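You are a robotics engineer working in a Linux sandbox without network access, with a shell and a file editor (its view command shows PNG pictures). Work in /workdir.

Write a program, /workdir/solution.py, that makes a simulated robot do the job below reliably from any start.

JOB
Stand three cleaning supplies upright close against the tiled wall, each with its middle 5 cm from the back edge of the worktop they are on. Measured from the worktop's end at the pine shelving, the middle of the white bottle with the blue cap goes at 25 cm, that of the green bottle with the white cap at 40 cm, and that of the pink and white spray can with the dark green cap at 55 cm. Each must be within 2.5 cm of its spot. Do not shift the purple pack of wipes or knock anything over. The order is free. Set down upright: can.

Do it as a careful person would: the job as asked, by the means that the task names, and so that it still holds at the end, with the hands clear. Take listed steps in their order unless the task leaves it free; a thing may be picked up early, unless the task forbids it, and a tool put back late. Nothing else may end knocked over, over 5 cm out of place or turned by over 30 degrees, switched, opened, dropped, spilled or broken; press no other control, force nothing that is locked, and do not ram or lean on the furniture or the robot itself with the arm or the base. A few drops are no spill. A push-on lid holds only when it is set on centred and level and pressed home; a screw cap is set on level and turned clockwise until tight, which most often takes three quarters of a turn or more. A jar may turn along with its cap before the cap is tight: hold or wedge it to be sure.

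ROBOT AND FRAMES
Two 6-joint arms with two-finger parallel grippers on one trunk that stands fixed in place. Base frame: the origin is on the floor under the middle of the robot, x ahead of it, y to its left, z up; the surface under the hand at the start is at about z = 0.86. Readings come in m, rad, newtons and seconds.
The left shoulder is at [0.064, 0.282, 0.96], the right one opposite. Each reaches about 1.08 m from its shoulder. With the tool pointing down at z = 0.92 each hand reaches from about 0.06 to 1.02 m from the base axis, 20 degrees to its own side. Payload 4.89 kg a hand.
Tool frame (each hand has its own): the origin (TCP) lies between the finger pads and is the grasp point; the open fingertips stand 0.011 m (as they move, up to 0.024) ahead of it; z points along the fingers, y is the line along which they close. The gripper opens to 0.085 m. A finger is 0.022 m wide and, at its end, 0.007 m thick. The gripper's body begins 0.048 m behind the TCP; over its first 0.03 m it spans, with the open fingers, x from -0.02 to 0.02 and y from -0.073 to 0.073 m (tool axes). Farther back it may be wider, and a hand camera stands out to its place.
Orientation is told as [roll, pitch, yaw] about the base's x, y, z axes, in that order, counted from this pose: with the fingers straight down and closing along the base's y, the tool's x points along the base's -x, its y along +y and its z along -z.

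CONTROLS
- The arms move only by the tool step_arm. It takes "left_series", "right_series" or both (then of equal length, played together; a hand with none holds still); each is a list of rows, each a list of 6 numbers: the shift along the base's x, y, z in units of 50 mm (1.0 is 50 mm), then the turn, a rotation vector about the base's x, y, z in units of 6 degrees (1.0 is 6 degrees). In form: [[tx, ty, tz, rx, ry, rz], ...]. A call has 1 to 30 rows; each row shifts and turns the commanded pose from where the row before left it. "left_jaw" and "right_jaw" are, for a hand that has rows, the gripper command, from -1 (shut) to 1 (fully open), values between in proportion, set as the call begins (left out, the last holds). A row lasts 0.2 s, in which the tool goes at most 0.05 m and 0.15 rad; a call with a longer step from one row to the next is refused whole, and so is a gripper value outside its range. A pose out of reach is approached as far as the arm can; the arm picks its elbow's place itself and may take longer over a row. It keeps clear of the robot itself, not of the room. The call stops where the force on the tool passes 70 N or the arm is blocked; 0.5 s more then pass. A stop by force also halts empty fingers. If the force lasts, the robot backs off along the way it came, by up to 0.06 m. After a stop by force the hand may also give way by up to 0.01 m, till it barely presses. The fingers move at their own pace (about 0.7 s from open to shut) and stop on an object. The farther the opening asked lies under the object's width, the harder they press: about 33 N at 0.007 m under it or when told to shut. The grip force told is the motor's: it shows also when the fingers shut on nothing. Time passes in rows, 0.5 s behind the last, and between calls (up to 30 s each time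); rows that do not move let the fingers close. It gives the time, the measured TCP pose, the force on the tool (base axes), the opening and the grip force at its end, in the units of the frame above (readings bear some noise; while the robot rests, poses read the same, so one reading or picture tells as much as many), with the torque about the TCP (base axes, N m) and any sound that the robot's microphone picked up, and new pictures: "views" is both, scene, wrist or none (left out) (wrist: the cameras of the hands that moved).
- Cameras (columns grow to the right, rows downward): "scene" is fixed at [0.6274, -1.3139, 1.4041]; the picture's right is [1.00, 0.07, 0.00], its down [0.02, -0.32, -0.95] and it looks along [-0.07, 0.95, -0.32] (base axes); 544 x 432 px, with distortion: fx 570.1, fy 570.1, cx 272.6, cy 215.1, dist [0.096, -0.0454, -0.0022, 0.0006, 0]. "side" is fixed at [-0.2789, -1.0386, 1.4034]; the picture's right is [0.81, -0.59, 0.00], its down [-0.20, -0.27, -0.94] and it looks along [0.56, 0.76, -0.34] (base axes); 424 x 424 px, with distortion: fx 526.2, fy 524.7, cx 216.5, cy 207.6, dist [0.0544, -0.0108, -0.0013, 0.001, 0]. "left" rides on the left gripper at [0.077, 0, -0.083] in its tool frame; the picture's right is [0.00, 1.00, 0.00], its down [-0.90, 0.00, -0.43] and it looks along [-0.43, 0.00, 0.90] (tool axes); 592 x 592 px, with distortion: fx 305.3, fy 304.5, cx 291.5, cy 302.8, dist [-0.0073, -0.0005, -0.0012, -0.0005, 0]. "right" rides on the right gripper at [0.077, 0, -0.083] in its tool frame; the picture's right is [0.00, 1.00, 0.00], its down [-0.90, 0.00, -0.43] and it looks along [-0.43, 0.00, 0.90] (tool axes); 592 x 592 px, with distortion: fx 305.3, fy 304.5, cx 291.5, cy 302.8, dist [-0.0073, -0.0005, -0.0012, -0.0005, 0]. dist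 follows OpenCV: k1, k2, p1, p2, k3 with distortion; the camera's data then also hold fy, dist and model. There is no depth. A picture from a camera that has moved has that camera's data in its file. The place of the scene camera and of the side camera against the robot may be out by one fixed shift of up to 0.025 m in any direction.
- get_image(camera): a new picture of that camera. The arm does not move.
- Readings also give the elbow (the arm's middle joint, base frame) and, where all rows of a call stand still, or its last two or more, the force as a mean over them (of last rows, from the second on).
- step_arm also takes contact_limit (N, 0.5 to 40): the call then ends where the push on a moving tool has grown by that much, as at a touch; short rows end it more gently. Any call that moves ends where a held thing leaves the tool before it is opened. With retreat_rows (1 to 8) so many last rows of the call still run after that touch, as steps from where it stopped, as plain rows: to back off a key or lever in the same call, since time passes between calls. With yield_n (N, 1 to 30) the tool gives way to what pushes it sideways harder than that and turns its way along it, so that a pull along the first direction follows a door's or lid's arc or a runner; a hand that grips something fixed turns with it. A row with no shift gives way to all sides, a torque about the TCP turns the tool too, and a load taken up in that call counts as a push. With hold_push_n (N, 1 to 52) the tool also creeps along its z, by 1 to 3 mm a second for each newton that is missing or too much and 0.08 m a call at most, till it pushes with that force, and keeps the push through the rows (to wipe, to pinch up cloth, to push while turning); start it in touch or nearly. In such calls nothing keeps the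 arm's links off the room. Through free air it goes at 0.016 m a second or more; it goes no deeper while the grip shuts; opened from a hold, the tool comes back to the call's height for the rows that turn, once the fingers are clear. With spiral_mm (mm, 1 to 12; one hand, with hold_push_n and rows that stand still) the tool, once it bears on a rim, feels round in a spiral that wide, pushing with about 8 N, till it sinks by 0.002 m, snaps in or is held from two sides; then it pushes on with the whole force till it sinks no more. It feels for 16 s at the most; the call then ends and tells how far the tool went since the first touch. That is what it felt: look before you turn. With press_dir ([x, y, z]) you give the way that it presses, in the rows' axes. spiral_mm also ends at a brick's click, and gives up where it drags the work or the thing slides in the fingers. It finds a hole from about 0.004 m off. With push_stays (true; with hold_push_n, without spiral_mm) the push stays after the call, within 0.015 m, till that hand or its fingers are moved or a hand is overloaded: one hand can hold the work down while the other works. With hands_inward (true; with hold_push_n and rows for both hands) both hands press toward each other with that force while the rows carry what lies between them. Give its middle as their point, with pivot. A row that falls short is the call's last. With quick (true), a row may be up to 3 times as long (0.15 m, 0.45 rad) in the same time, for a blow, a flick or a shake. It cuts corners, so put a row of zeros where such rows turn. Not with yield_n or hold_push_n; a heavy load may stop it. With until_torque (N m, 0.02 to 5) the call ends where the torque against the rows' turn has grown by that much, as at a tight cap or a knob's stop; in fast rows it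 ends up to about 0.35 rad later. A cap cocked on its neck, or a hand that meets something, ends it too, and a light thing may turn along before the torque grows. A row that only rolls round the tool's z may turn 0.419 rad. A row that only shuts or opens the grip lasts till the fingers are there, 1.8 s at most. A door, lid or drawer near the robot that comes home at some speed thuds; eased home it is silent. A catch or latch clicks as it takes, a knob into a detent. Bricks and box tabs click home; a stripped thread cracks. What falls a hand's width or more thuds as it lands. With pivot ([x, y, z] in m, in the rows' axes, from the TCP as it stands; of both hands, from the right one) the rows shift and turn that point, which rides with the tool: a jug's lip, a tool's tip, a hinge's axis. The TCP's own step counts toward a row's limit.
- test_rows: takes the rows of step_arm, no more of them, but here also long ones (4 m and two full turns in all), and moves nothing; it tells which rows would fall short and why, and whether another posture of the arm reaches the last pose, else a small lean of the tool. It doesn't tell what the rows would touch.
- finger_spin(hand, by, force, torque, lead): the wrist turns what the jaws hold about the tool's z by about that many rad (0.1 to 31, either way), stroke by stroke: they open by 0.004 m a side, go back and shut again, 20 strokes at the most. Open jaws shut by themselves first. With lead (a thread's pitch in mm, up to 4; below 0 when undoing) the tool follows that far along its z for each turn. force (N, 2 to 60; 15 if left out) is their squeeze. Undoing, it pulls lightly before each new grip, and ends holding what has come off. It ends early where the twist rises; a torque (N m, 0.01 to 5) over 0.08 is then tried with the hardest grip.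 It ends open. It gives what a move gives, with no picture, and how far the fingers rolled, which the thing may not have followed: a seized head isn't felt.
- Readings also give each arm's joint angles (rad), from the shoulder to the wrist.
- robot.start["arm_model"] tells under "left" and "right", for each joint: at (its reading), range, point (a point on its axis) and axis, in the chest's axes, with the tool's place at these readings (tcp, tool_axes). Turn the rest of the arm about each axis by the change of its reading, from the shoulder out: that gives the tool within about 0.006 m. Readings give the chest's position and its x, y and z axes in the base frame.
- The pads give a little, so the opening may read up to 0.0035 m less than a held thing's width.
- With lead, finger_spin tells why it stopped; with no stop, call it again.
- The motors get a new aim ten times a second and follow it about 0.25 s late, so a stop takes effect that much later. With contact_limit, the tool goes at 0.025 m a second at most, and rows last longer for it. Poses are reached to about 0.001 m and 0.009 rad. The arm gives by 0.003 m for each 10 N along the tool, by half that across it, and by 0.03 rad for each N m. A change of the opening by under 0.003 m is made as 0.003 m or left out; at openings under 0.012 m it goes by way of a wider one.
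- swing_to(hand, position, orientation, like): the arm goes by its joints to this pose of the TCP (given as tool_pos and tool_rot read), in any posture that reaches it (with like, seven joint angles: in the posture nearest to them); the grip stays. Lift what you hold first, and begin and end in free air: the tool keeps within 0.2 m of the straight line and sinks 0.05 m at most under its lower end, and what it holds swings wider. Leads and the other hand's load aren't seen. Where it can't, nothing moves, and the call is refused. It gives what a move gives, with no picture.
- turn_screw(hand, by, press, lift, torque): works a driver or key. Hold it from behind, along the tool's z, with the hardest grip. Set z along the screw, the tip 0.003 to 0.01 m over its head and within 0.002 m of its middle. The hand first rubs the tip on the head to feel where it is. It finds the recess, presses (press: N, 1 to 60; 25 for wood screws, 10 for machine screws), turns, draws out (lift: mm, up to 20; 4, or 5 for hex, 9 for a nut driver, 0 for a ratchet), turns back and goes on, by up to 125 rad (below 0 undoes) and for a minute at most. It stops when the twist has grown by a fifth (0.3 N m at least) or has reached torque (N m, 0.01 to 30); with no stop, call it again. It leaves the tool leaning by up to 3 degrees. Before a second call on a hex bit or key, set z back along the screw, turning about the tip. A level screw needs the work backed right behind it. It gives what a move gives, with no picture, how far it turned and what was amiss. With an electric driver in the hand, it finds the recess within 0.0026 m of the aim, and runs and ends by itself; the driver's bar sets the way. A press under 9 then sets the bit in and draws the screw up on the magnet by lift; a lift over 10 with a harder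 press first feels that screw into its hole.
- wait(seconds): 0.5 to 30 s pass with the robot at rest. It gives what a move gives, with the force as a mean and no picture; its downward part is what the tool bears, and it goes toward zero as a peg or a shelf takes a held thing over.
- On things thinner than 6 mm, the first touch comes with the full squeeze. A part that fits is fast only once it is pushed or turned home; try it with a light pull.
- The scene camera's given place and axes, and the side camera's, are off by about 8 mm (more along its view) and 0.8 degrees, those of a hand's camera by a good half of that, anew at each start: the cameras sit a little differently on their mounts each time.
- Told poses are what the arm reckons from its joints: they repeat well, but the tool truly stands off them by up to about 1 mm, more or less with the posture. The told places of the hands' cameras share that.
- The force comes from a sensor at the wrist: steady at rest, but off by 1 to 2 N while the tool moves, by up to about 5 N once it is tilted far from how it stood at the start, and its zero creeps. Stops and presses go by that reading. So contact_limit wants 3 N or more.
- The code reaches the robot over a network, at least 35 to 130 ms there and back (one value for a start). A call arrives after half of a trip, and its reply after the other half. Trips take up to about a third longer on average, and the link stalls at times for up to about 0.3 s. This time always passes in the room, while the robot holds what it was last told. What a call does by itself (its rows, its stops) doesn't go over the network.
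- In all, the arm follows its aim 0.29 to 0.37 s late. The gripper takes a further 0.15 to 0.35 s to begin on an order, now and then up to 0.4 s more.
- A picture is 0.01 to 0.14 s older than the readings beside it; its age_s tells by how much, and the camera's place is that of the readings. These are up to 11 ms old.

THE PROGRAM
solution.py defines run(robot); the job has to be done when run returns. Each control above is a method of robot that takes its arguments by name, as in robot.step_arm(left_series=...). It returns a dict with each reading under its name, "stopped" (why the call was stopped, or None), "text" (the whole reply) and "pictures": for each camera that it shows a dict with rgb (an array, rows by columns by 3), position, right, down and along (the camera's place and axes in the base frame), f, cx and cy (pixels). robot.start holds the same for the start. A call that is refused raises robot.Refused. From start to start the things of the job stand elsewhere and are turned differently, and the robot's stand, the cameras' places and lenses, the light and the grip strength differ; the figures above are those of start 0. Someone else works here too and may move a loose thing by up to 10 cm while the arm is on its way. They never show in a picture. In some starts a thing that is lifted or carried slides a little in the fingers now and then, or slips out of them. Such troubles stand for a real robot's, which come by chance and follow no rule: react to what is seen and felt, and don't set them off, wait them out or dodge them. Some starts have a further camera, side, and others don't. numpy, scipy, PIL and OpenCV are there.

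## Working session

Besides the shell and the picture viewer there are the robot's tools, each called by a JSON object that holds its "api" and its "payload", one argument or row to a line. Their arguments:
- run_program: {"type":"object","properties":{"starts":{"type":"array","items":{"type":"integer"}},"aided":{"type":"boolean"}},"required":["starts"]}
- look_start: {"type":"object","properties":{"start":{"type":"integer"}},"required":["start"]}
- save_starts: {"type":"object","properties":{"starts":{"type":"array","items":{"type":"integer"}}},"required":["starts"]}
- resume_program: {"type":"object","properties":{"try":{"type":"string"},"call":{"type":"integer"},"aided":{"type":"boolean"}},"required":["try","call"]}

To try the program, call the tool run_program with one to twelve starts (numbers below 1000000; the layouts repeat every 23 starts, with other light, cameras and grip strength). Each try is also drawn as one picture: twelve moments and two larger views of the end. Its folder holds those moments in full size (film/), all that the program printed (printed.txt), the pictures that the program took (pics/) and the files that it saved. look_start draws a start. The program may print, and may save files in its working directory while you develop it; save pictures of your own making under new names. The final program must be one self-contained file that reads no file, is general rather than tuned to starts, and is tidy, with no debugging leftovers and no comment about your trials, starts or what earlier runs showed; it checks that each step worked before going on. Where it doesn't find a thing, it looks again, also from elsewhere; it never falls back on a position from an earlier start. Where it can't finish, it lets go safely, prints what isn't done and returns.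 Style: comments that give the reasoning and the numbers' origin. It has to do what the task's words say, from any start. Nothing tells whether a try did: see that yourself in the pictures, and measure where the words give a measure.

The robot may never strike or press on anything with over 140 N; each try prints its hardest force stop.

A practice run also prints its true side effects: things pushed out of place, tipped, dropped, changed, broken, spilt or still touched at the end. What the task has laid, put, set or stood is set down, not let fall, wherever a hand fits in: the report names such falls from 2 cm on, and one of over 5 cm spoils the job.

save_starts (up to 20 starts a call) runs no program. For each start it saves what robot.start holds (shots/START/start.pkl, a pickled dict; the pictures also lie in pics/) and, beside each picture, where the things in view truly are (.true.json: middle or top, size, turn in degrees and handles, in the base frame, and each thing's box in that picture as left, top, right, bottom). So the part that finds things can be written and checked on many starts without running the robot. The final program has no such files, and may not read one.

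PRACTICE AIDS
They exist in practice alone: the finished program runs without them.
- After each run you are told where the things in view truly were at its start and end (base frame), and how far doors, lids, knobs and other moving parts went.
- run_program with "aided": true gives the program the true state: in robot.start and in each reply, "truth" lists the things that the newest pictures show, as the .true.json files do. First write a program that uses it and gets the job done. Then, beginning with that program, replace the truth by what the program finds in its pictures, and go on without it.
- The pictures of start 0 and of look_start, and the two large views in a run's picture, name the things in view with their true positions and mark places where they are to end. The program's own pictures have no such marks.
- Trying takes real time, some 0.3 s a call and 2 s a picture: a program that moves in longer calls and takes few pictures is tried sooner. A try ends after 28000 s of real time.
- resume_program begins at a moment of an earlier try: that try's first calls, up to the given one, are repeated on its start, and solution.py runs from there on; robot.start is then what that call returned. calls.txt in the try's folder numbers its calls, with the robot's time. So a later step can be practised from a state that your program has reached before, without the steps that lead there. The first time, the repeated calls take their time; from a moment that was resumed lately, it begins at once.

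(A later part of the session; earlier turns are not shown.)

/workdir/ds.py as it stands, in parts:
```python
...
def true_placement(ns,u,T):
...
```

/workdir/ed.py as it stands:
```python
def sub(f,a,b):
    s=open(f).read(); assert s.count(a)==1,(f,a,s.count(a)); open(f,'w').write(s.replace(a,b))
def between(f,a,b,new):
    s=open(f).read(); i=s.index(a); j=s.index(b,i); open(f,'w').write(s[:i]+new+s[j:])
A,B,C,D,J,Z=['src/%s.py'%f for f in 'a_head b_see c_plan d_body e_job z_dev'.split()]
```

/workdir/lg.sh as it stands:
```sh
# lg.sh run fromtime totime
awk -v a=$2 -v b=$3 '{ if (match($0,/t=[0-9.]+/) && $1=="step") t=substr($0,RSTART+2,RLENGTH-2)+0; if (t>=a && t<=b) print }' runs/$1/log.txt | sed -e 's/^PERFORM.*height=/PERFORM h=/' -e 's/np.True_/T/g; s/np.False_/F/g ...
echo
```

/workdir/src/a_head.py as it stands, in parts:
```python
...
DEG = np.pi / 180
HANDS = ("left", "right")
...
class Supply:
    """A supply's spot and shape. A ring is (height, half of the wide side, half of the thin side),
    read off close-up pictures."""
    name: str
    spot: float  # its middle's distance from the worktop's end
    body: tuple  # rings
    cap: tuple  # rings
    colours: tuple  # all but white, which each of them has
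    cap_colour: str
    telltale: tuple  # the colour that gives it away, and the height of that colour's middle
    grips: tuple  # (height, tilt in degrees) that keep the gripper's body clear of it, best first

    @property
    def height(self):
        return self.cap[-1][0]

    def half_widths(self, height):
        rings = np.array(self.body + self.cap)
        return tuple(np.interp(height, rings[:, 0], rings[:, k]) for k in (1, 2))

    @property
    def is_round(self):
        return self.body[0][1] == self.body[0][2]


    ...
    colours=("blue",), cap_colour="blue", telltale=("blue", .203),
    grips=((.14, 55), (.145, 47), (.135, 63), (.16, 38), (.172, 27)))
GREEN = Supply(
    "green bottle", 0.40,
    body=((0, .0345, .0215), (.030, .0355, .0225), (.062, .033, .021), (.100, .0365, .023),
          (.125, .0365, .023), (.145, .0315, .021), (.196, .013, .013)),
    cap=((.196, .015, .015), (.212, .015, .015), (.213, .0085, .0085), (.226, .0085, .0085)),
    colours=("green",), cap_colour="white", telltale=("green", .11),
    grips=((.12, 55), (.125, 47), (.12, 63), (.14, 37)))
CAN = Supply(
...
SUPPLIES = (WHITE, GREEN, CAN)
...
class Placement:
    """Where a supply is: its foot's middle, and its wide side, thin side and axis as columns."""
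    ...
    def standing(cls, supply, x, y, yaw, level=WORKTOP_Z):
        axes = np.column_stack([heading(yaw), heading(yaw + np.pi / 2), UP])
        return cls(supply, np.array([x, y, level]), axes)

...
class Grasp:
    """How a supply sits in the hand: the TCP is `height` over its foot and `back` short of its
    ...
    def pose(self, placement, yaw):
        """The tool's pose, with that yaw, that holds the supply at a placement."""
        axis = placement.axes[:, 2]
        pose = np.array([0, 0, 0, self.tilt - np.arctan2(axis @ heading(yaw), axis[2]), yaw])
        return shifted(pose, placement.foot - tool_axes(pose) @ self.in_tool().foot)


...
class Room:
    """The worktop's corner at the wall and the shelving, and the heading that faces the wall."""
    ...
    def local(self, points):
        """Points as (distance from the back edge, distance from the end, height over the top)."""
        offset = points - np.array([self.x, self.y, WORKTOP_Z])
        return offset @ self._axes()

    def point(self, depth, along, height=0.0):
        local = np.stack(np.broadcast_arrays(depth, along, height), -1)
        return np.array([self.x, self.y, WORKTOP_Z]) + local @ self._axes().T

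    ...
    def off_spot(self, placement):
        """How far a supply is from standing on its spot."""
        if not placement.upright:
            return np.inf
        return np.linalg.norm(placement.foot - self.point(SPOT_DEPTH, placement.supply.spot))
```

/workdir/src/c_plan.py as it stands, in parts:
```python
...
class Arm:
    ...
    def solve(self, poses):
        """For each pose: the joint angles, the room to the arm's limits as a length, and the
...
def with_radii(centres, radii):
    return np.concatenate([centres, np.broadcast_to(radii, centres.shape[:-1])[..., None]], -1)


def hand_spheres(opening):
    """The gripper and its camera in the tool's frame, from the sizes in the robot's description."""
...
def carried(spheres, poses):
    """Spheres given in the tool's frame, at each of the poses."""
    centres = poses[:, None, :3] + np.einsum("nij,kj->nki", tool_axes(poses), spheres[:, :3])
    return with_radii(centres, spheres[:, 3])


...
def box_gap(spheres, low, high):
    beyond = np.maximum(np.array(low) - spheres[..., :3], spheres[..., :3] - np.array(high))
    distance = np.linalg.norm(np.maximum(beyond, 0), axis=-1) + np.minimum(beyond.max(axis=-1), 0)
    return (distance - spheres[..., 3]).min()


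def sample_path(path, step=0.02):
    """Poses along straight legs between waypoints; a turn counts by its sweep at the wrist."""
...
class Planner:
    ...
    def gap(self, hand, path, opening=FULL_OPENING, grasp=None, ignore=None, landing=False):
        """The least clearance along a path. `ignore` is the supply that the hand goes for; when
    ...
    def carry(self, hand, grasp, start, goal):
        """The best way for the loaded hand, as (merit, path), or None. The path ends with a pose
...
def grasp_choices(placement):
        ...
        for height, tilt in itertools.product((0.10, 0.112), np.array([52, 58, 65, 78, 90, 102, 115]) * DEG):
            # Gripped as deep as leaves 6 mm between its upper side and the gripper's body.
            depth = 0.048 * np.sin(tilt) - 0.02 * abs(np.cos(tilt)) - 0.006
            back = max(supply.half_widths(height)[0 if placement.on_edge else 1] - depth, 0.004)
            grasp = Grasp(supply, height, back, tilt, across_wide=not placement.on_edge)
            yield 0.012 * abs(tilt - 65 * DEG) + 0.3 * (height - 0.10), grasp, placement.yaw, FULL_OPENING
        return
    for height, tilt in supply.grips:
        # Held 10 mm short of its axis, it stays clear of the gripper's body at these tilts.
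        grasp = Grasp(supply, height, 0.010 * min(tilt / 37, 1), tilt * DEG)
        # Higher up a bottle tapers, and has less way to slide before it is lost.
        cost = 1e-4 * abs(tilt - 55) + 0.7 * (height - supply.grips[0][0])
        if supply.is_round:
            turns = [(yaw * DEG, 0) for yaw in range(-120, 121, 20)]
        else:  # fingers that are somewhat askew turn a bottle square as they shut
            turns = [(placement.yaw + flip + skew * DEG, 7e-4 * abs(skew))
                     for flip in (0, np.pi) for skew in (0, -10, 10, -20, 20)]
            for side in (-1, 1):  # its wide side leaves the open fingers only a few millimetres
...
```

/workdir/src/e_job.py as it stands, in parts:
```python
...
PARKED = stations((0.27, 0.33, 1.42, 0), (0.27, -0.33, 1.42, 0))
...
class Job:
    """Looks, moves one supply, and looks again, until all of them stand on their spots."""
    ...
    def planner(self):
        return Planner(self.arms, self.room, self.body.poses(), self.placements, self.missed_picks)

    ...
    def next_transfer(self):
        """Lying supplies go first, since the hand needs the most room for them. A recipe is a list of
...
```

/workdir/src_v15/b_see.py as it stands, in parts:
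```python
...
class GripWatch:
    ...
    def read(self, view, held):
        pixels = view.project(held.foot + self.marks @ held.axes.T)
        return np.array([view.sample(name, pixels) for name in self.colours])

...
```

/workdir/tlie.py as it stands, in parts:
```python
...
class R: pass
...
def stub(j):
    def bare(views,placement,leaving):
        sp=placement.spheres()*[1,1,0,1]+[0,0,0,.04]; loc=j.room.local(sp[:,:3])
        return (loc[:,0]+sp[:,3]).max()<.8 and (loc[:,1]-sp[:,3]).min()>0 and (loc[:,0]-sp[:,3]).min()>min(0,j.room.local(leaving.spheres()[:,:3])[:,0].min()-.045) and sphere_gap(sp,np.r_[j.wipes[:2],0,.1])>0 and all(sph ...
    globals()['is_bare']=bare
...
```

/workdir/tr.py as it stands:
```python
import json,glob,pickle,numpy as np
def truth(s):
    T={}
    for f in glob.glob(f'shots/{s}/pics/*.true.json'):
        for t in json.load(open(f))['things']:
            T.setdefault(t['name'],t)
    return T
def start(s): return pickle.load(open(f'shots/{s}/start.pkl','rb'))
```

```bash
cd /workdir; cat tlie.py; cat runs/016_start151/printed.txt; echo; cat runs/016_start155/printed.txt; echo; cat runs/016_start147/printed.txt
```

```text
"""offline: can a supply that lies at a random place be brought to its spot?  tlie.py first last"""
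import sys,time
src=''.join(open('src/%s.py'%f).read() for f in 'a_head b_see c_plan d_body e_job'.split())
src=src.replace("        return min(AMPLE_GAP, *gaps)","        self.last=np.round(gaps,3)\n        return min(AMPLE_GAP, *gaps)").replace("            return min(room.min(), -0.001)","            self.last=('reach',room.min().round(3),room.argmin(),len(room),np.abs(np.diff(angles, axis=0)).max(initial=0).round(2))\n            return min(room.min(), -0.001)")
exec(src)
np.set_printoptions(linewidth=200,suppress=True,legacy='1.25')
from tr import *; from ds import true_placement
class R: pass
def spot(j,u): return j.spots(Placement.standing(u,0,0,0))[0]
def case(k):
    rng=np.random.default_rng(abs(k)); s=int(rng.integers(23))
    if k==-1: s=0
    if k==-9: s=9
    if k==-116: s=1
    if k==-119: s=4
    T=truth(s); w=T['kitchen unit worktop']['top']; r=R(); r.start=start(s)
    j=Job(r); j.room=Room(w[0]+.4,w[1]+.65,0); j.placements={u:true_placement(globals(),u,T) for u in SUPPLIES}
    j.body.poses=lambda:dict(PARKED); j.wipes=np.array(T['pack of floor wipes']['centre'])
    if k==-9: return j,GREEN,s
    if k==-116:
        j.placements[GREEN]=Placement.lying(GREEN,.774,.19,-14*DEG); return j,GREEN,s
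    if k==-119:
        j.placements[GREEN]=Placement.standing(GREEN,1.003,-.054,-77*DEG); j.placements[WHITE]=Placement.lying(WHITE,.917,-.074,-42*DEG); return j,WHITE,s
    if k==-1:
        j.placements[GREEN]=spot(j,GREEN); j.placements[WHITE]=Placement.lying(WHITE,.787,-.045,-121*DEG); return j,WHITE,s
    u=SUPPLIES[rng.integers(3)]
    for v in SUPPLIES:
        if rng.random()<.5 or not j.placements[v].upright: j.placements[v]=spot(j,v)
    while True:
        p=Placement.lying(u,*j.room.point(rng.uniform(.06,.75),rng.uniform(.12,.72))[:2],rng.uniform(-np.pi,np.pi)); sp=p.spheres(); loc=with_radii(j.room.local(sp[:,:3]),sp[:,3])
        if min(sphere_gap(sp,j.placements[v].spheres()) for v in SUPPLIES if v is not u)>0 and min(box_gap(loc,*b) for b in Planner.SOLIDS)>0: break
    j.placements[u]=p; return j,u,s
def case2(k):
    if k<1000: return case(k)
    for n in range(1000):
        j,u,s=case((k-1000)*1000+n)
        d,a,_=j.room.local(j.placements[u].middle)
        if d<.33 and .2<a<.58: return j,u,s
def stub(j):
    def bare(views,placement,leaving):
        sp=placement.spheres()*[1,1,0,1]+[0,0,0,.04]; loc=j.room.local(sp[:,:3])
        return (loc[:,0]+sp[:,3]).max()<.8 and (loc[:,1]-sp[:,3]).min()>0 and (loc[:,0]-sp[:,3]).min()>min(0,j.room.local(leaving.spheres()[:,:3])[:,0].min()-.045) and sphere_gap(sp,np.r_[j.wipes[:2],0,.1])>0 and all(sphere_gap(p.spheres()*[1,1,0,1],sp)>-.02 for p in j.placements.values() if p.supply is not leaving.supply)
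    globals()['is_bare']=bare
if __name__=='__main__':
  ks=range(int(sys.argv[1]),int(sys.argv[2])) if sys.argv[1]!='k' else map(int,sys.argv[2:])
  for k in ks:
    j,u,s=case2(k); stub(j); p=j.placements[u]; t0=time.time(); out=[]
    head='%d L%d bk%.2f %s d%.2f a%.2f y%d others %s:'%(k,s,j.room.x,u.name[:5],*j.room.local(p.at(.11))[:2],p.yaw/DEG,[v.name[0] for v in SUPPLIES if j.room.off_spot(j.placements[v])<.02])
    for n in range(8):
        t=j.next_transfer()
        if not t: break
        g=t.grasp; d=np.linalg.norm((j.placements[g.supply].middle-t.goal.middle)[:2]); j.placements[g.supply]=t.goal
        out.append('%s%s(h%d t%d%s)%s'%(g.supply.name[0],t.hand[0].upper(),g.height*1e3,g.tilt/DEG,'' if g.firm else ' W','' if j.room.off_spot(t.goal)<.02 else '>%s%.2f'%('DRAG' if t.dragged else 'up' if t.goal.upright else 'lie',d)))
        if j.room.off_spot(j.placements[u])<.02: break
    print('ok  ' if j.room.off_spot(j.placements[u])<.02 else 'FAIL',head,*out,'%.0fs'%(time.time()-t0),flush=True)
room 0.991 0.592 -0.1
spray l h135 t56 w0 yaw 20 op85 ->[0.05 0.55] 
  stop t=69 stopped in row 3 (left hand): the held thing left the tool; the comman
The spray can needs another try: it slipped out of the fingers.
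spray l h135 t56 w0 yaw 0 op85 ->[0.05 0.55] 
green l h125 t47 w0 yaw 151 op85 ->[0.05 0.4 ] 
The green bottle needs another try: it is turned otherwise than it seemed.
green l h125 t47 w0 yaw 163 op85 ->[0.05 0.4 ] 
  stop t=238 stopped in row 11 (left hand): the held thing left the tool; the comma
The green bottle needs another try: it slipped out of the fingers.
green l h125 t47 w0 yaw 127 op85 ->[0.05 0.4 ] 
The green bottle needs another try: it is turned otherwise than it seemed.
green l h120 t55 w0 yaw 124 op85 ->[0.05 0.4 ] 
The green bottle needs another try: it is not where it was.
green l h125 t47 w0 yaw 130 op85 ->[0.05 0.4 ] 
  stop t=383 stopped in row 9 (left hand): the held thing left the tool; the comman
The green bottle needs another try: it slipped out of the fingers.
green l h140 t37 w0 yaw 143 op85 ->[0.05 0.4 ] 
  stop t=448 stopped in row 6 (left hand): the held thing left the tool; the comman
The green bottle needs another try: it slipped out of the fingers.
green l h112 t58 w1 yaw 162 op85 ->[0.44 0.33] 
  lies [0.46  0.284 0.023] 162  0
green l h140 t37 w0 yaw -44 op85 ->[0.05 0.4 ] 
  stop t=586 stopped in row 9 (left hand): the held thing left the tool; the comman
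The green bottle needs another try: it slipped out of the fingers.
green r h100 t52 w1 yaw 152 op85 ->[0.46 0.31] 
  lies [0.507 0.322 0.023] 152  0
  slid h99 b27 t50
green r h100 t52 w1 yaw 152 op85 ->[0.48 0.28] 
  lies [0.506 0.322 0.023] 152  0
  stop t=716 stopped in row 11 (right hand): the held thing left the tool; the comm
The green bottle needs another try: it slipped out of the fingers.
white l h145 t47 w1 yaw 86 op85 ->[0.47 0.16] 
white l h140 t55 w0 yaw 52 op85 ->[0.05 0.25] 
Done: the white bottle stands 4 mm from its spot.
Not done: the green bottle lies on its side.
Done: the spray can stands 3 mm from its spot.
clock 894 real 941 pics 135

room 0.993 0.343 -0.1
spray r h135 t56 w0 yaw -20 op85 ->[0.05 0.55] 
  stop t=68 stopped in row 4 (right hand): the force on the tool changed by as muc
The spray can needs another try: it slipped out of the fingers.
  stop t=72 stopped in row 4 (right hand): the held thing left the tool; the comma
spray r h135 t56 w0 yaw -20 op85 ->[0.05 0.55] 
white l h145 t47 w0 yaw 20 op85 ->[0.05 0.25] 
green r h120 t55 w0 yaw -1 op85 ->[0.05 0.4 ] 
  stop t=271 stopped in row 8 (right hand): the held thing left the tool; the comma
The green bottle needs another try: it slipped out of the fingers.
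green r h140 t37 w0 yaw 0 op85 ->[0.05 0.4 ] 
  stop t=328 stopped in row 8 (right hand): the held thing left the tool; the comma
The green bottle needs another try: it slipped out of the fingers.
green l h100 t115 w1 yaw 109 op85 ->[0.26 0.4 ] lying
  lies [0.259 0.201 0.023] 109  0
green r h100 t65 w1 yaw 109 op85 ->[0.35 0.31] 
  lies [0.3   0.292 0.023] 109  0
green r h140 t37 w0 yaw 50 op85 ->[0.05 0.4 ] 
  stop t=528 stopped in row 13 (right hand): the held thing left the tool; the comm
The green bottle needs another try: it slipped out of the fingers.
green r h100 t65 w1 yaw 110 op85 ->[0.22 0.25] 
  lies [0.317 0.287 0.023] 110  0
green r h140 t37 w0 yaw -1 op85 ->[0.05 0.4 ] 
Done: the white bottle stands 4 mm from its spot.
Done: the green bottle stands 2 mm from its spot.
Done: the spray can stands 5 mm from its spot.
clock 706 real 766 pics 118

room 1.040 0.346 0.2
green r h100 t78 w0 yaw 58 op85 ->[0.38 0.51] lying
  lies [0.198 0.49  0.036] 58 E 0
  stop t=50 stopped in row 6 (right hand): the force on the tool changed by as muc
The green bottle needs another try: the right arm was stopped: stopped in row 6 (right hand): the force on the tool changed by as much as was asked; the commanded pose now lies on the row's line, as far along as the tool got.
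green r h100 t78 w0 yaw 64 op85 ->[0.31 0.57] lying
  lies [0.213 0.487 0.036] 64 E 0
  stop t=100 stopped in row 6 (right hand): the force on the tool changed by as muc
The green bottle needs another try: the right arm was stopped: stopped in row 6 (right hand): the force on the tool changed by as much as was asked; the commanded pose now lies on the row's line, as far along as the tool got.
green r h100 t78 w1 yaw 71 op85 ->[0.35 0.57] lying
  lies [0.216 0.489 0.023] 71  0
  slid h100 b27 t75
green r h100 t65 w1 yaw 71 op85 ->[0.36 0.44] 
  lies [0.214 0.489 0.023] 71  0
  stop t=216 stopped in row 5 (right hand): the held thing left the tool; the comma
The green bottle needs another try: it slipped out of the fingers.
green r h100 t52 w1 yaw 95 op85 ->[0.32 0.46] 
  lies [0.275 0.456 0.023] 95  0
green r h140 t37 w0 yaw 41 op85 ->[0.05 0.4 ] 
  slid h161 b9 t36
green r h140 t37 w0 yaw 40 op85 ->[0.05 0.4 ] 
spray r h135 t56 w0 yaw -59 op85 ->[0.05 0.55] 
white r h140 t55 w0 yaw 0 op85 ->[0.05 0.25] 
Done: the white bottle stands 3 mm from its spot.
Done: the green bottle stands 3 mm from its spot.
Done: the spray can stands 2 mm from its spot.
clock 599 real 647 pics 96
```

```bash
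cd /workdir; cat > tgrip.py <<'E'
import sys; sys.argv=['x','k']
exec(open('tlie.py').read())
r=R(); r.start=start(0); j=Job(r); j.room=Room(.993,.45,0); j.body.poses=lambda:dict(PARKED); j.placements={}
P=j.planner()
print('tool',j.arms['left'].tool,j.arms['left'].link)
for d,a in [(.05,.4),(.2,.3),(.3,.3),(.45,.3),(.6,.3),(.6,.5)]:
  print('depth',d,'along',a)
  for h,t in [(.14,37),(.12,55),(.095,60),(.09,65),(.08,70)]:
    g=Grasp(GREEN,h,.01,t*DEG); row=''
    for hand in HANDS:
      row+=' '+hand[0]+':'
      for yaw in range(-150,181,30):
        p=Placement.standing(GREEN,*j.room.point(d,a)[:2],yaw*DEG); pose=g.pose(p,yaw*DEG)
        gp=P.gap(hand,[pose],landing=True)
        why='R' if isinstance(P.last,tuple) else '0123456789abcdefg'[int(np.argmin(P.last))]
        row+=' %2d'%(gp*1e3) if gp>=.003 else '  '+why if not why.isdigit() else ' #'+why
    print('  h%3d t%d'%(h*1e3,t),row)
E
python3 tgrip.py
```

```text
tool 0.2420700696593188 0.09997960248241512
depth 0.05 along 0.4
  h140 t37  l:  R  R  R  3 19 25 17  R  R  R  R  R r:  R  R  R  R  R 18 19  3  R  R  R  R
  h120 t55  l:  R  R #9  c  c 25 17  R  R  R  R  R r:  R  R  R  R  R 25  d  d  R  R  R  R
  h 95 t60  l:  R  R  c  c  c #5 #5  R  R  R  R  R r:  R  R  R  R  R #5  d  d  R  R  R  R
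  h 90 t65  l:  R  R  c  c  c #5 #5  R  R  R  R  R r:  R  R  R  R  R #5 #5  d  d  R  R  R
  h 80 t70  l:  R  R  c  c #5 #5 #5  R  R  R  R  R r:  R  R  R  R  R #5 #5  d  d  R  R  R
depth 0.2 along 0.3
  h140 t37  l:  R  a  a  a 18 25 25 25 25  R  R  R r:  R  R  R  R  9 25 25 25 25  R  R  R
  h120 t55  l:  R  a  a  a  a #7 15 25  5  R  R  R r:  R  R  R  R 15 #7 15  9  d  R  R  R
  h 95 t60  l:  R  a  a  a #5 #5 #5 20 #0  R  R  R r:  R  R  R  R 14 #5 #5 #5  d  R  R  R
  h 90 t65  l:  R  a  a  a #5 #5 #5 11  R  R  R  R r:  R  R  R  R #5 #5 #5 #5  d  R  R  R
  h 80 t70  l:  R  a  a  a #5 #5 #5 #0  R  R  R  R r:  R  R  R  R #5 #5 #5 #5  d  R  R  R
depth 0.3 along 0.3
  h140 t37  l: 20  a  a  a 17 25 25 25 25 25  R  R r:  R  R  R  R 25 25 25 25 25 25  R  R
  h120 t55  l:  a  a  a  a #7 #7 #7 #7 25  R  R  R r:  R  R  R  R #7 #7 #7 #7  d 25  R  R
  h 95 t60  l:  a  a  a  a #7 #7 #7 #7 25  R  R  R r:  R  R  R  R #7 #7 #7 #7  d  d  R  R
  h 90 t65  l:  a  a  a  a #7 #7 #7 #7 25  R  R  R r:  R  R  R  R #7 #7 #7 #5  d  d  R  R
  h 80 t70  l:  R  a  a #5 #7 #7 #7 #7  3  R  R  R r:  R  R  R  R #7 #7 #7 #5  d  d  R  R
depth 0.45 along 0.3
  h140 t37  l: 18  a 11 25 25 25 25 25 25 25  R  R r:  R  R  R 25 25 25 25 25 25 25 25  R
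  h120 t55  l: #7  a #7 #7 23 25 25 #7 #7 #7  R  R r:  R  R  R #7 25 25 25 #7 #7 #7 #7  R
  h 95 t60  l: #7  a #7 #7 #5 #5 11 #7 #7 #7  R  R r:  R  R  R #7 20 #5 #5 #5 #7 #7 #7  R
  h 90 t65  l:  a  a #7 #5 #5 #5 #5 #7 #7 #7  R  R r:  R  R  R #7 11 #5 #5 #5 #7 #7 #7  R
  h 80 t70  l:  R  a #7 #5 #5 #5 #5 #7 #7  R  R  R r:  R  R  R #7 #0 #5 #5 #5 #7 #7 #7  R
depth 0.6 along 0.3
  h140 t37  l: 25 25 25 20 15 25 25 25 25 17  R  R r:  R  R 25 25 25 25 25 25 25 25 25 25
  h120 t55  l: #7 13 25  R  R  9 25 25 25  4  R  R r:  R  R  4 25 25 25 25 25 25 13 #7 #7
  h 95 t60  l: #7 12 14  R  R #5 22 25 25 #0  R  R r:  R  R  R 25  6 10 #5 #5  3 12 #7 #7
  h 90 t65  l: #7 13  b  R  R #5 13 22 18  R  R  R r:  R  R  R 25 #1 #5 #5 #5 #5 12 #7 #7
  h 80 t70  l:  R #5  b  R  R #5 #5  5 #5  R  R  R r:  R  R  R  3 #1 #5 #5 #5 #5  4 #7 #7
depth 0.6 along 0.5
  h140 t37  l: 25 25 25 25 25 25 25 25 25  R  R 23 r:  R  6 25 25 25 25 25 25 25 25 25 11
  h120 t55  l: #7 13 25 25 25 25 25 25 16  R  R #7 r:  R  R 23 25 25 25 13  9 25 13 #7  R
  h 95 t60  l: #7 12 21 #5 #5  3 20 25 10  R  R #7 r:  R  R 17 25 20 #5 #5 #5 20 12 #7  R
  h 90 t65  l: #7 13 #5 #5 #5 #5 11 25  5  R  R  R r:  R  R 10 25 11 #5 #5 #5 12 13 #7  R
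  h 80 t70  l: #7  7 #5 #5 #5 #5 #1  3  R  R  R  R r:  R  R #5  4 #0 #5 #5 #5  4  4 #7  R
```

```bash
cd /workdir; cp -r src src_v16; cat > tgeo.py <<'E'
import sys; sys.argv=['x','k']
exec(open('tlie.py').read())
def clear(u,h,t,back):
    # gripper body outline in the tool's x-z plane: first 30 mm is +-20 mm, then +-37.5
    pts=[(x,-.048) for x in np.linspace(-.02,.02,9)]+[(-.02,z) for z in np.linspace(-.048,-.078,7)]+[(-.0375,z) for z in np.linspace(-.078,-.2,20)]
    best=1
    for x,z in pts:
        hor=back-(z*np.sin(t)-x*np.cos(t)); up=h-z*np.cos(t)-x*np.sin(t)
        if up<u.height+.003: best=min(best,hor-u.half_widths(up)[0])
    return best
for u in SUPPLIES:
    print(u.name,'now',[(h,t,round(clear(u,h,t*DEG,.01*min(t/37,1))*1e3,1)) for h,t in u.grips])
    for back in (.010,.012):
      row=[]
      for t in (27,32,36,40,43,46,50,55,60,63):
        hs=[h for h in np.arange(.09,.2,.0025) if clear(u,h,t*DEG,back)>=.005]
        h=hs[0] if hs else np.nan
        row.append('t%d h%.0f cam%.0f'%(t,h*1e3,1e3*(h+.095*np.cos(t*DEG)-.077*np.sin(t*DEG)-.032)))
      print('  back',back,row)
E
python3 tgeo.py; grep -l " E " runs/*/printed.txt | xargs grep -H " E " | cut -c1-100
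```

```text
white bottle now [(0.14, 55, 15.9), (0.145, 47, 12.5), (0.135, 63, 16.1), (0.16, 38, 4.8), (0.172, 27, 5.6)]
  back 0.01 ['t27 h173 cam190', 't32 h170 cam178', 't36 h168 cam167', 't40 h138 cam129', 't43 h135 cam120', 't46 h130 cam109', 't50 h128 cam98', 't55 h120 cam79', 't60 h115 cam64', 't63 h113 cam55']
  back 0.012 ['t27 h170 cam188', 't32 h168 cam175', 't36 h140 cam140', 't40 h135 cam126', 't43 h130 cam115', 't46 h128 cam106', 't50 h123 cam93', 't55 h118 cam77', 't60 h110 cam59', 't63 h90 cam33']
green bottle now [(0.12, 55, 13.2), (0.125, 47, 9.9), (0.12, 63, 17.5), (0.14, 37, 7.9)]
  back 0.01 ['t27 h165 cam183', 't32 h163 cam170', 't36 h135 cam135', 't40 h128 cam119', 't43 h120 cam105', 't46 h115 cam94', 't50 h108 cam78', 't55 h98 cam57', 't60 h90 cam39', 't63 h90 cam33']
  back 0.012 ['t27 h163 cam180', 't32 h140 cam148', 't36 h130 cam130', 't40 h123 cam114', 't43 h115 cam100', 't46 h110 cam89', 't50 h103 cam73', 't55 h90 cam49', 't60 h90 cam39', 't63 h90 cam33']
spray can now [(0.135, 56, 11.4), (0.135, 63, 16.4), (0.138, 49, 6.1)]
  back 0.01 ['t27 h173 cam190', 't32 h173 cam180', 't36 h170 cam170', 't40 h168 cam159', 't43 h165 cam150', 't46 h165 cam144', 't50 h90 cam60', 't55 h90 cam49', 't60 h90 cam39', 't63 h90 cam33']
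  back 0.012 ['t27 h173 cam190', 't32 h173 cam180', 't36 h170 cam170', 't40 h165 cam156', 't43 h165 cam150', 't46 h118 cam96', 't50 h90 cam60', 't55 h90 cam49', 't60 h90 cam39', 't63 h90 cam33']
runs/014_start122/printed.txt:  lies [0.33  0.463 0.036] -107 E 0
runs/014_start122/printed.txt:  lies [0.565 0.534 0.04 ] -165 E 0
runs/014_start122/printed.txt:  lies [0.596 0.542 0.04 ] -163 E 0
runs/015_start131/printed.txt:  lies [0.178 0.414 0.04 ] -1 E 0
runs/015_start131/printed.txt:  lies [0.205 0.465 0.04 ] -2 E 0
runs/015_start131/printed.txt:  lies [0.641 0.216 0.04 ] 90 E 0
runs/016_start147/printed.txt:  lies [0.198 0.49  0.036] 58 E 0
runs/016_start147/printed.txt:  lies [0.213 0.487 0.036] 64 E 0
runs/016_start170/printed.txt:  lies [0.2   0.491 0.036] 58 E 0
runs/016_start170/printed.txt:  lies [0.215 0.487 0.036] 64 E 0
```

```bash
cd /workdir; python3 - <<'E'
from ed import *
sub(A,"grips=((.14, 55), (.145, 47), (.135, 63), (.16, 38), (.172, 27)))","grips=((.12, 55), (.13, 46), (.135, 63), (.143, 37), (.172, 27)))")
sub(A,"grips=((.12, 55), (.125, 47), (.12, 63), (.14, 37)))","grips=((.105, 50), (.11, 56), (.117, 43), (.13, 36)))")
sub(A,"grips: tuple  # (height, tilt in degrees) that keep the gripper's body clear of it, best first","grips: tuple  # (height, tilt in degrees) that keep the gripper's body 5 mm clear of it, best first")
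sub(C,"""        # Held 10 mm short of its axis, it stays clear of the gripper's body at these tilts.
        grasp = Grasp(supply, height, 0.010 * min(tilt / 37, 1), tilt * DEG)""","""        # The TCP stays 12 mm short of the axis: as far back as lets the pads still cover it.
        grasp = Grasp(supply, height, 0.012 * min(tilt / 36, 1), tilt * DEG)""")
E
python3 - <<'E'
import sys; sys.path.insert(0,'/workdir')
from tr import *
T=truth(13)
for k,v in T.items(): print(k,v)
E
cat tr.py
```

```text
cream cleaner {'name': 'cream cleaner', 'centre': [0.528, 0.534, 0.963], 'size': [0.08, 0.046, 0.205], 'yaw': 0.0, 'tilt': 0, 'foot_top_z': [0.86, 1.065], 'box': [232, 167, 255, 222]}
kitchen unit worktop {'name': 'kitchen unit worktop', 'top': [0.591, -0.053, 0.86], 'size': [1.292, 0.776], 'yaw': -90.0}
washing-up liquid {'name': 'washing-up liquid', 'centre': [0.272, 0.446, 0.972], 'size': [0.078, 0.05, 0.225], 'yaw': 0.0, 'tilt': 0, 'foot_top_z': [0.86, 1.085], 'box': [159, 161, 181, 224]}
air freshener can {'name': 'air freshener can', 'centre': [0.263, 0.097, 0.957], 'size': [0.057, 0.057, 0.195], 'yaw': -17.0, 'tilt': 0, 'foot_top_z': [0.86, 1.055], 'box': [120, 194, 142, 252]}
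pack of floor wipes {'name': 'pack of floor wipes', 'centre': [0.321, -0.152, 0.886], 'size': [0.215, 0.112, 0.053], 'yaw': 141.0, 'tilt': 0, 'foot_top_z': [0.86, 0.913], 'box': [76, 250, 157, 293]}
cream cleaner flip lid {'name': 'cream cleaner flip lid', 'centre': [0.528, 0.534, 1.07], 'handles': [[0.528, 0.512, 1.067]], 'moves': 'turns', 'axis': [-1.0, 0.0, 0.0], 'pivot': [0.528, 0.554, 1.067], 'now': -0.0, 'shut_open': [0.0, 150.0], 'box': [239, 163, 249, 167]}
lid {'name': 'lid', 'centre': [0.263, 0.097, 1.05], 'size': [0.057, 0.057, 0.052], 'yaw': -17.0, 'tilt': 0, 'foot_top_z': [1.024, 1.076], 'box': [119, 176, 140, 196]}
wooden scrubbing brush {'name': 'wooden scrubbing brush', 'centre': [0.54, 0.43, 0.907], 'size': [0.049, 0.048, 0.094], 'yaw': 0.0, 'tilt': 0, 'foot_top_z': [0.86, 0.954], 'box': [235, 201, 249, 229]}
sponge {'name': 'sponge', 'centre': [0.53, -0.02, 0.876], 'corners': [[0.568, 0.019, 0.863], [0.48, 0.0, 0.863], [0.492, -0.059, 0.863], [0.58, -0.04, 0.889]], 'top_z': 0.892, 'box': [195, 253, 232, 258]}
vinegar bowl {'name': 'vinegar bowl', 'centre': [0.55, -0.19, 0.894], 'size': [0.15, 0.148, 0.068], 'yaw': 0.0, 'tilt': 0, 'foot_top_z': [0.86, 0.928], 'box': [171, 255, 238, 301]}
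steel scourer {'name': 'steel scourer', 'centre': [0.64, -0.08, 0.877], 'corners': [[0.64, -0.044, 0.877], [0.604, -0.08, 0.877], [0.64, -0.115, 0.877], [0.676, -0.081, 0.877]], 'top_z': 0.894}
towel roll {'name': 'towel roll', 'centre': [0.616, 0.68, 1.051], 'corners': [[0.674, 0.714, 1.063], [0.56, 0.71, 1.072], [0.567, 0.643, 1.084], [0.675, 0.645, 1.084]], 'top_z': 1.142, 'box': [254, 133, 304, 187]}
spray arm {'name': 'spray arm', 'centre': [0.545, 0.18, 0.868], 'size': [0.244, 0.04, 0.017], 'yaw': 84.0, 'tilt': 0, 'foot_top_z': [0.86, 0.877], 'box': [219, 233, 244, 253]}
nail brush {'name': 'nail brush', 'centre': [0.615, 0.17, 0.877], 'size': [0.095, 0.036, 0.034], 'yaw': 88.0, 'tilt': 0, 'foot_top_z': [0.86, 0.894], 'box': [247, 235, 263, 253]}
vinegar mister button {'name': 'vinegar mister button', 'centre': [0.703, 0.57, 0.981], 'handles': [[0.703, 0.57, 0.987]], 'moves': 'slides', 'axis': [0.0, 0.0, -1.0], 'now': -0.0, 'shut_open': [0.0, 0.004]}
vinegar mister cap {'name': 'vinegar mister cap', 'centre': [0.703, 0.57, 0.978], 'size': [0.022, 0.022, 0.029], 'yaw': -70.0, 'tilt': 0, 'foot_top_z': [0.964, 0.993]}
import json,glob,pickle,numpy as np
def truth(s):
    T={}
    for f in glob.glob(f'shots/{s}/pics/*.true.json'):
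        for t in json.load(open(f))['things']:
            T.setdefault(t['name'],t)
    return T
def start(s): return pickle.load(open(f'shots/{s}/start.pkl','rb'))
```

```bash
cd /workdir; cat > tall2.py <<'E'
"""offline: whole sequence, with the true clearance of hand and links to the other things at pick and place"""
import sys; LAY=sys.argv[1:]; sys.argv=['x','k']
exec(open('tlie.py').read())
OWN=('cream cleaner','washing-up','air fresh','kitchen unit','lid')
def true_gap(T,sp):
    best=(1,'')
    for n,t in T.items():
        if n.startswith(OWN) or 'centre' not in t: continue
        if 'size' in t and len(t['size'])==3 and 'foot_top_z' in t:
            a=np.radians(t['yaw']); Rm=np.array([[np.cos(a),-np.sin(a),0],[np.sin(a),np.cos(a),0],[0,0,1]])
            loc=with_radii((sp[:,:3]-[*t['centre'][:2],0])@Rm,sp[:,3]); h=np.array(t['size'])/2
            g=box_gap(loc,(-h[0],-h[1],t['foot_top_z'][0]),(h[0],h[1],t['foot_top_z'][1]))
        elif 'corners' in t:
            c=np.array(t['corners']); g=box_gap(sp,(*c[:,:2].min(0),.86),(*c[:,:2].max(0),t['top_z']))
        else: continue
        best=min(best,(g,n))
    return best
for s in map(int,LAY):
    T=truth(s); w=T['kitchen unit worktop']['top']; r=R(); r.start=start(s)
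    j=Job(r); j.room=Room(w[0]+.4,w[1]+.65,0); j.placements={u:true_placement(globals(),u,T) for u in SUPPLIES}
    j.body.poses=lambda:dict(PARKED); j.wipes=np.array(T['pack of floor wipes']['centre']); stub(j); out=[]; t0=time.time()
    for n in range(9):
        t=j.next_transfer()
        if not t: break
        g=t.grasp; p=j.placements[g.supply]
        way=j.planner().carry(t.hand,g,t.entry[-1],t.goal) if j.room.off_spot(t.goal)<.02 else None
        poses=sample_path(t.entry)
        if way: poses=np.vstack([poses,sample_path(way[1])])
        sp=np.concatenate([j.arms[t.hand].solve(poses)[2],carried(hand_spheres(t.opening),poses)],axis=1).reshape(-1,4)
        tg=true_gap(T,sp)
        j.placements[g.supply]=t.goal; d=np.linalg.norm((p.middle-t.goal.middle)[:2])
        out.append('%s%s(d%.2f h%d t%d%s m%.3f%s)%s'%(g.supply.name[0],t.hand[0].upper(),j.room.local(p.middle)[0],g.height*1e3,g.tilt/DEG,'' if g.firm else ' W',t.merit,' !%s %.3f'%(tg[1],tg[0]) if tg[0]<.015 else '','' if j.room.off_spot(t.goal)<.02 else '>%s d%.2f'%('DRAG' if t.dragged else 'up' if t.goal.upright else 'lie',d)))
    print(s,'ok' if all(j.room.off_spot(p)<.02 for p in j.placements.values()) else 'FAIL','x%.2f'%j.room.x,*out,'%.0fs'%(time.time()-t0),flush=True)
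E
(python3 tall2.py 0 1 2 3 4 5 6 7 8 9 10 11 > /tmp/a.txt &  python3 tall2.py 12 13 14 15 16 17 18 19 20 21 22 > /tmp/b.txt; wait); cat /tmp/a.txt /tmp/b.txt
```

```text
0 ok x0.99 gR(d0.67 h105 t50 m0.073) sR(d0.54 h135 t56 m0.069) wR(d0.45 h120 t55 m0.068 !wooden scrubbing brush 0.008) 6s
1 ok x0.99 gR(d0.60 h105 t50 m0.073) sL(d0.57 h135 t56 m0.065) wR(d0.42 h120 t55 m0.064 !wooden scrubbing brush 0.009) 7s
2 ok x0.99 gR(d0.53 h105 t50 m0.069) sR(d0.56 h135 t56 m0.066) wR(d0.75 h120 t55 m0.048) 14s
3 ok x0.99 wL(d0.87 h100 t52 W m0.024) gL(d0.59 h105 t50 m0.073) sL(d0.61 h135 t56 m0.070) 4s
4 ok x1.04 gR(d0.67 h105 t50 m0.072) wR(d0.57 h120 t55 m0.062) sR(d0.67 h135 t56 m0.058) 7s
5 ok x0.99 sR(d0.76 h138 t49 m0.062) gR(d0.70 h105 t50 m0.056) wL(d0.53 h143 t37 m0.053) 7s
6 ok x0.99 gR(d0.44 h105 t50 m0.070 !wooden scrubbing brush 0.001) sR(d0.57 h138 t49 m0.066) wR(d0.71 h120 t55 m0.048) 8s
7 ok x0.99 wL(d0.61 h120 t55 m0.059) gL(d0.71 h105 t50 m0.071) sR(d0.57 h135 t56 m0.067) 9s
8 ok x1.04 gR(d0.77 h105 t50 m0.061) sR(d0.58 h135 t56 m0.061) wR(d0.74 h120 t55 m0.054) 8s
9 ok x1.04 gR(d0.19 h100 t78 W m0.100)>lie d0.05 gR(d0.23 h100 t52 W m0.101)>up d0.00 gR(d0.23 h105 t50 m0.060) sR(d0.60 h135 t56 m0.063) wR(d0.72 h120 t55 m0.061) 25s
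10 ok x0.99 gR(d0.74 h105 t50 m0.049) sR(d0.66 h135 t56 m0.066) wR(d0.75 h120 t55 m0.048) 9s
11 ok x0.99 sR(d0.67 h135 t56 m0.067) gR(d0.54 h105 t50 m0.073) wR(d0.55 h120 t55 m0.029) 14s
12 ok x1.04 gR(d0.66 h105 t50 m0.066) sR(d0.65 h135 t56 m0.065) wL(d0.49 h143 t37 W m0.086)>up d0.10 wL(d0.49 h120 t55 m0.058 !wooden scrubbing brush 0.008) 22s
13 ok x0.99 sL(d0.73 h135 t56 m0.071) gL(d0.72 h117 t43 m0.026) wL(d0.46 h143 t37 W m0.087)>up d0.05 wL(d0.46 h130 t46 m0.059) 26s
14 ok x0.99 wR(d0.50 h120 t55 m0.044) sR(d0.53 h135 t56 m0.065) gR(d0.73 h105 t50 m0.053) 8s
15 ok x0.99 sR(d0.53 h135 t56 m0.064) gL(d0.72 h105 t50 m0.064) wR(d0.58 h120 t55 m0.073) 7s
16 ok x1.04 wL(d0.54 h120 t55 m0.061) gR(d0.75 h105 t50 m0.061) sR(d0.66 h135 t56 m0.065) 8s
17 ok x0.99 sR(d0.60 h135 t56 m0.067) gR(d0.58 h117 t43 m0.035) wR(d0.76 h120 t55 m0.053) 8s
18 ok x1.04 gR(d0.75 h105 t50 m0.069) sR(d0.70 h135 t56 m0.067) wR(d0.49 h120 t55 m0.055) 8s
19 ok x0.99 sR(d0.74 h135 t56 m0.062) gR(d0.59 h105 t50 m0.054) wR(d0.53 h120 t55 m0.055) 8s
20 ok x0.99 gL(d0.72 h105 t50 m0.072) sL(d0.76 h135 t56 m0.061) wL(d0.55 h130 t46 m0.052) 7s
21 ok x0.99 wR(d0.57 h120 t55 m0.071) sR(d0.58 h135 t56 m0.066) gL(d0.72 h105 t50 m0.040) 9s
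22 ok x0.99 gR(d0.65 h105 t50 m0.073) sL(d0.55 h135 t56 m0.073) wL(d0.56 h143 t37 m0.045) 6s
```

```bash
cd /workdir; sed -e 's/        tg=true_gap(T,sp)/        tg=true_gap(T,sp)\n        if tg[0]<.015:\n            N=len(sp)\/\/len(poses); gs=[true_gap(T,sp[k::N])[0] for k in range(N)]; k=int(np.argmin(gs)); n=int(np.argmin([true_gap(T,sp[i*N+k][None])[0] for i in range(len(poses))])); print("  sphere",k-35,"of",N-35,"pose",n,len(sample_path(t.entry)),sp[n*N+k].round(3),T[tg[1]]["centre"],p.foot.round(3),int(t.entry[-1][4]\/DEG))/' tall2.py > tall3.py; python3 tall3.py 0 6 12; ls shots/6/pics
```

```text
  sphere 12 of 17 pose 8 9 [0.533 0.209 0.967 0.005] [0.54, 0.23, 0.907] [0.537 0.163 0.86 ] 0
0 ok x0.99 gR(d0.67 h105 t50 m0.073) sR(d0.54 h135 t56 m0.069) wR(d0.45 h120 t55 m0.068 !wooden scrubbing brush 0.008) 6s
  sphere 12 of 17 pose 10 11 [0.549 0.2   0.951 0.005] [0.54, 0.23, 0.907] [0.554 0.154 0.859] 0
6 ok x0.99 gR(d0.44 h105 t50 m0.070 !wooden scrubbing brush 0.001) sR(d0.57 h138 t49 m0.066) wR(d0.71 h120 t55 m0.048) 8s
  sphere 5 of 17 pose 8 9 [0.58  0.269 0.967 0.005] [0.59, 0.28, 0.907] [0.551 0.304 0.86 ] 45
12 ok x1.04 gR(d0.66 h105 t50 m0.066) sR(d0.65 h135 t56 m0.065) wL(d0.49 h143 t37 W m0.086)>up d0.10 wL(d0.49 h120 t55 m0.058 !wooden scrubbing brush 0.008) 21s
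000_left.json
000_left.png
000_left.true.json
000_right.json
000_right.png
000_right.true.json
000_scene.json
000_scene.png
000_scene.true.json
000_side.json
000_side.png
000_side.true.json
```

```bash
cd /workdir; ls *.py; cat ov.py; for r in 014_start122 015_start131 016_start147 016_start170; do echo $r; awk '/^  picture/{p=p" "$2} /^SURVEY/{print "pics" p; print; p=""} /^PERFORM/{p=""}' runs/$r/log.txt | sed -e 's/np.True_/T/g; s/np.False_/F/g' | grep -B1 "'E'" | cut -c1-260; done
```

```text
draw.py
ds.py
e1.py
e2.py
e3.py
ed.py
kin.py
mkcases.py
mkfit.py
mont.py
ov.py
showlog.py
solution.py
sp.py
t1.py
t126.py
t127.py
tall.py
tall2.py
tall3.py
tcal.py
tcol.py
tdbg.py
tdrag.py
tfind.py
tfing.py
tgeo.py
tgrip.py
thand.py
tjob.py
tlie.py
tlie2.py
tmaps.py
tmount.py
tmoved.py
tortho.py
tplan.py
tr.py
troom.py
tshape.py
tshape2.py
tshow.py
tslides.py
tstage.py
tstat.py
ttrack.py
tturn.py
twatch.py
tyaw.py
vis.py
"""python3 ov.py run:idx:supply:x:y:yaw[:L] ... -> pics/a.png with the outline of that placement"""
import sys,pickle
exec(''.join(open('src/%s.py'%f).read() for f in 'a_head b_see'.split()))
ims=[];D={}
for a in sys.argv[1:]:
    r,i,u,x,y,yaw,*L=a.split(':'); d=D.setdefault(r,None) or pickle.load(open('runs/%s/pics.pkl'%r,'rb')); D[r]=d
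    l=d['pics'][int(i)]; v=View.of(l['pic'],l['opening']).remounted(*d['mounts'][l['hand']]); u=dict(w=WHITE,g=GREEN,c=CAN)[u]
    p=(Placement.lying if L else Placement.standing)(u,float(x),float(y),float(yaw)*DEG)
    im=np.asarray(l['pic']['rgb'])[:,:,::-1].copy(); im[np.isnan(v.maps['white']),2]=110
    for n,c,_ in parts(p):
        for q in v.outline(c,64)[0]: cv2.circle(im,tuple(int(x) for x in q),2,(0,255,255),-1)
    print(a,'like %.2f'%likeness([v],p),[(round(float(v.contrast(n,c,.007)),2),np.round(v.filling(n,c),2).tolist()) for n,c,_ in parts(p)])
    ims.append(cv2.resize(im,(450,450),interpolation=cv2.INTER_AREA))
while len(ims)%4: ims.append(0*ims[0])
cv2.imwrite('pics/a.png',np.vstack([np.hstack(ims[i:i+4]) for i in range(0,len(ims),4)]))
014_start122
pics 8 9 10 11 12 13 14
SURVEY 4 [('white', [0.38, 0.051, 0.96], 0, T, '', 89, 0.65), ('green', [0.666, -0.056, 0.896], -107, F, 'E', 0, 0.65), ('spray', [0.42, -0.12, 0.96], 0, T, '', 90, 0.58)]
--
pics 67 68 69 70 71 72 73
SURVEY 4 [('white', [0.436, -0.138, 0.9], -165, F, 'E', 0, 0.53), ('green', [0.937, -0.008, 0.96], 13, T, '', 90, 0.31), ('spray', [0.942, -0.154, 0.96], 0, T, '', 90, 0.45)]
pics 74 75 76 77 78 79 80 81
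SURVEY 4 [('white', [0.404, -0.146, 0.9], -163, F, 'E', 0, 0.49), ('green', [0.938, -0.008, 0.96], 13, T, '', 90, 0.31), ('spray', [0.942, -0.155, 0.96], 0, T, '', 90, 0.45)]
015_start131
pics 37 38 39 40 41 42 43
SURVEY 4 [('white', [0.858, 0.029, 0.9], -1, F, 'E', 0, 0.21), ('green', [0.934, 0.094, 0.883], 168, F, '', 0, 0.69), ('spray', [0.38, 0.027, 0.96], 0, T, '', 90, 0.58)]
pics 44 45 46 47 48 49 50
SURVEY 4 [('white', [0.83, -0.022, 0.9], -2, F, 'E', 0, 0.2), ('green', [0.933, 0.094, 0.883], 168, F, '', 0, 0.75), ('spray', [0.38, 0.027, 0.96], 0, T, '', 90, 0.59)]
pics 51 52 53 54 55 56 57 58 59 60 61 62 63
SURVEY 4 [('white', [0.403, 0.22, 0.9], 90, F, 'E', 0, 0.29), ('green', [0.933, 0.094, 0.883], 168, F, '', 0, 0.77), ('spray', [0.38, 0.027, 0.96], 0, T, '', 90, 0.6)]
016_start147
pics 0 1 2 3 4 5 6 7
SURVEY 4 [('white', [0.318, 0.047, 0.96], 0, T, '', 90, 0.63), ('green', [0.837, -0.155, 0.896], 58, F, 'E', 0, 0.46), ('spray', [0.445, -0.353, 0.96], 0, T, '', 90, 0.61)]
pics 8 9 10 11 12 13
SURVEY 4 [('white', [0.318, 0.047, 0.96], 1, T, '', 89, 0.63), ('green', [0.822, -0.153, 0.896], 64, F, 'E', 0, 0.5), ('spray', [0.446, -0.354, 0.96], 0, T, '', 90, 0.61)]
016_start170
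pics 0 1 2 3 4 5 6 7
SURVEY 4 [('white', [0.318, 0.048, 0.96], 2, T, '', 89, 0.62), ('green', [0.836, -0.156, 0.896], 58, F, 'E', 0, 0.47), ('spray', [0.444, -0.352, 0.96], 0, T, '', 90, 0.61)]
pics 8 9 10 11 12 13
SURVEY 4 [('white', [0.318, 0.048, 0.96], 1, T, '', 89, 0.62), ('green', [0.822, -0.153, 0.896], 64, F, 'E', 0, 0.5), ('spray', [0.444, -0.353, 0.96], 0, T, '', 90, 0.62)]
```

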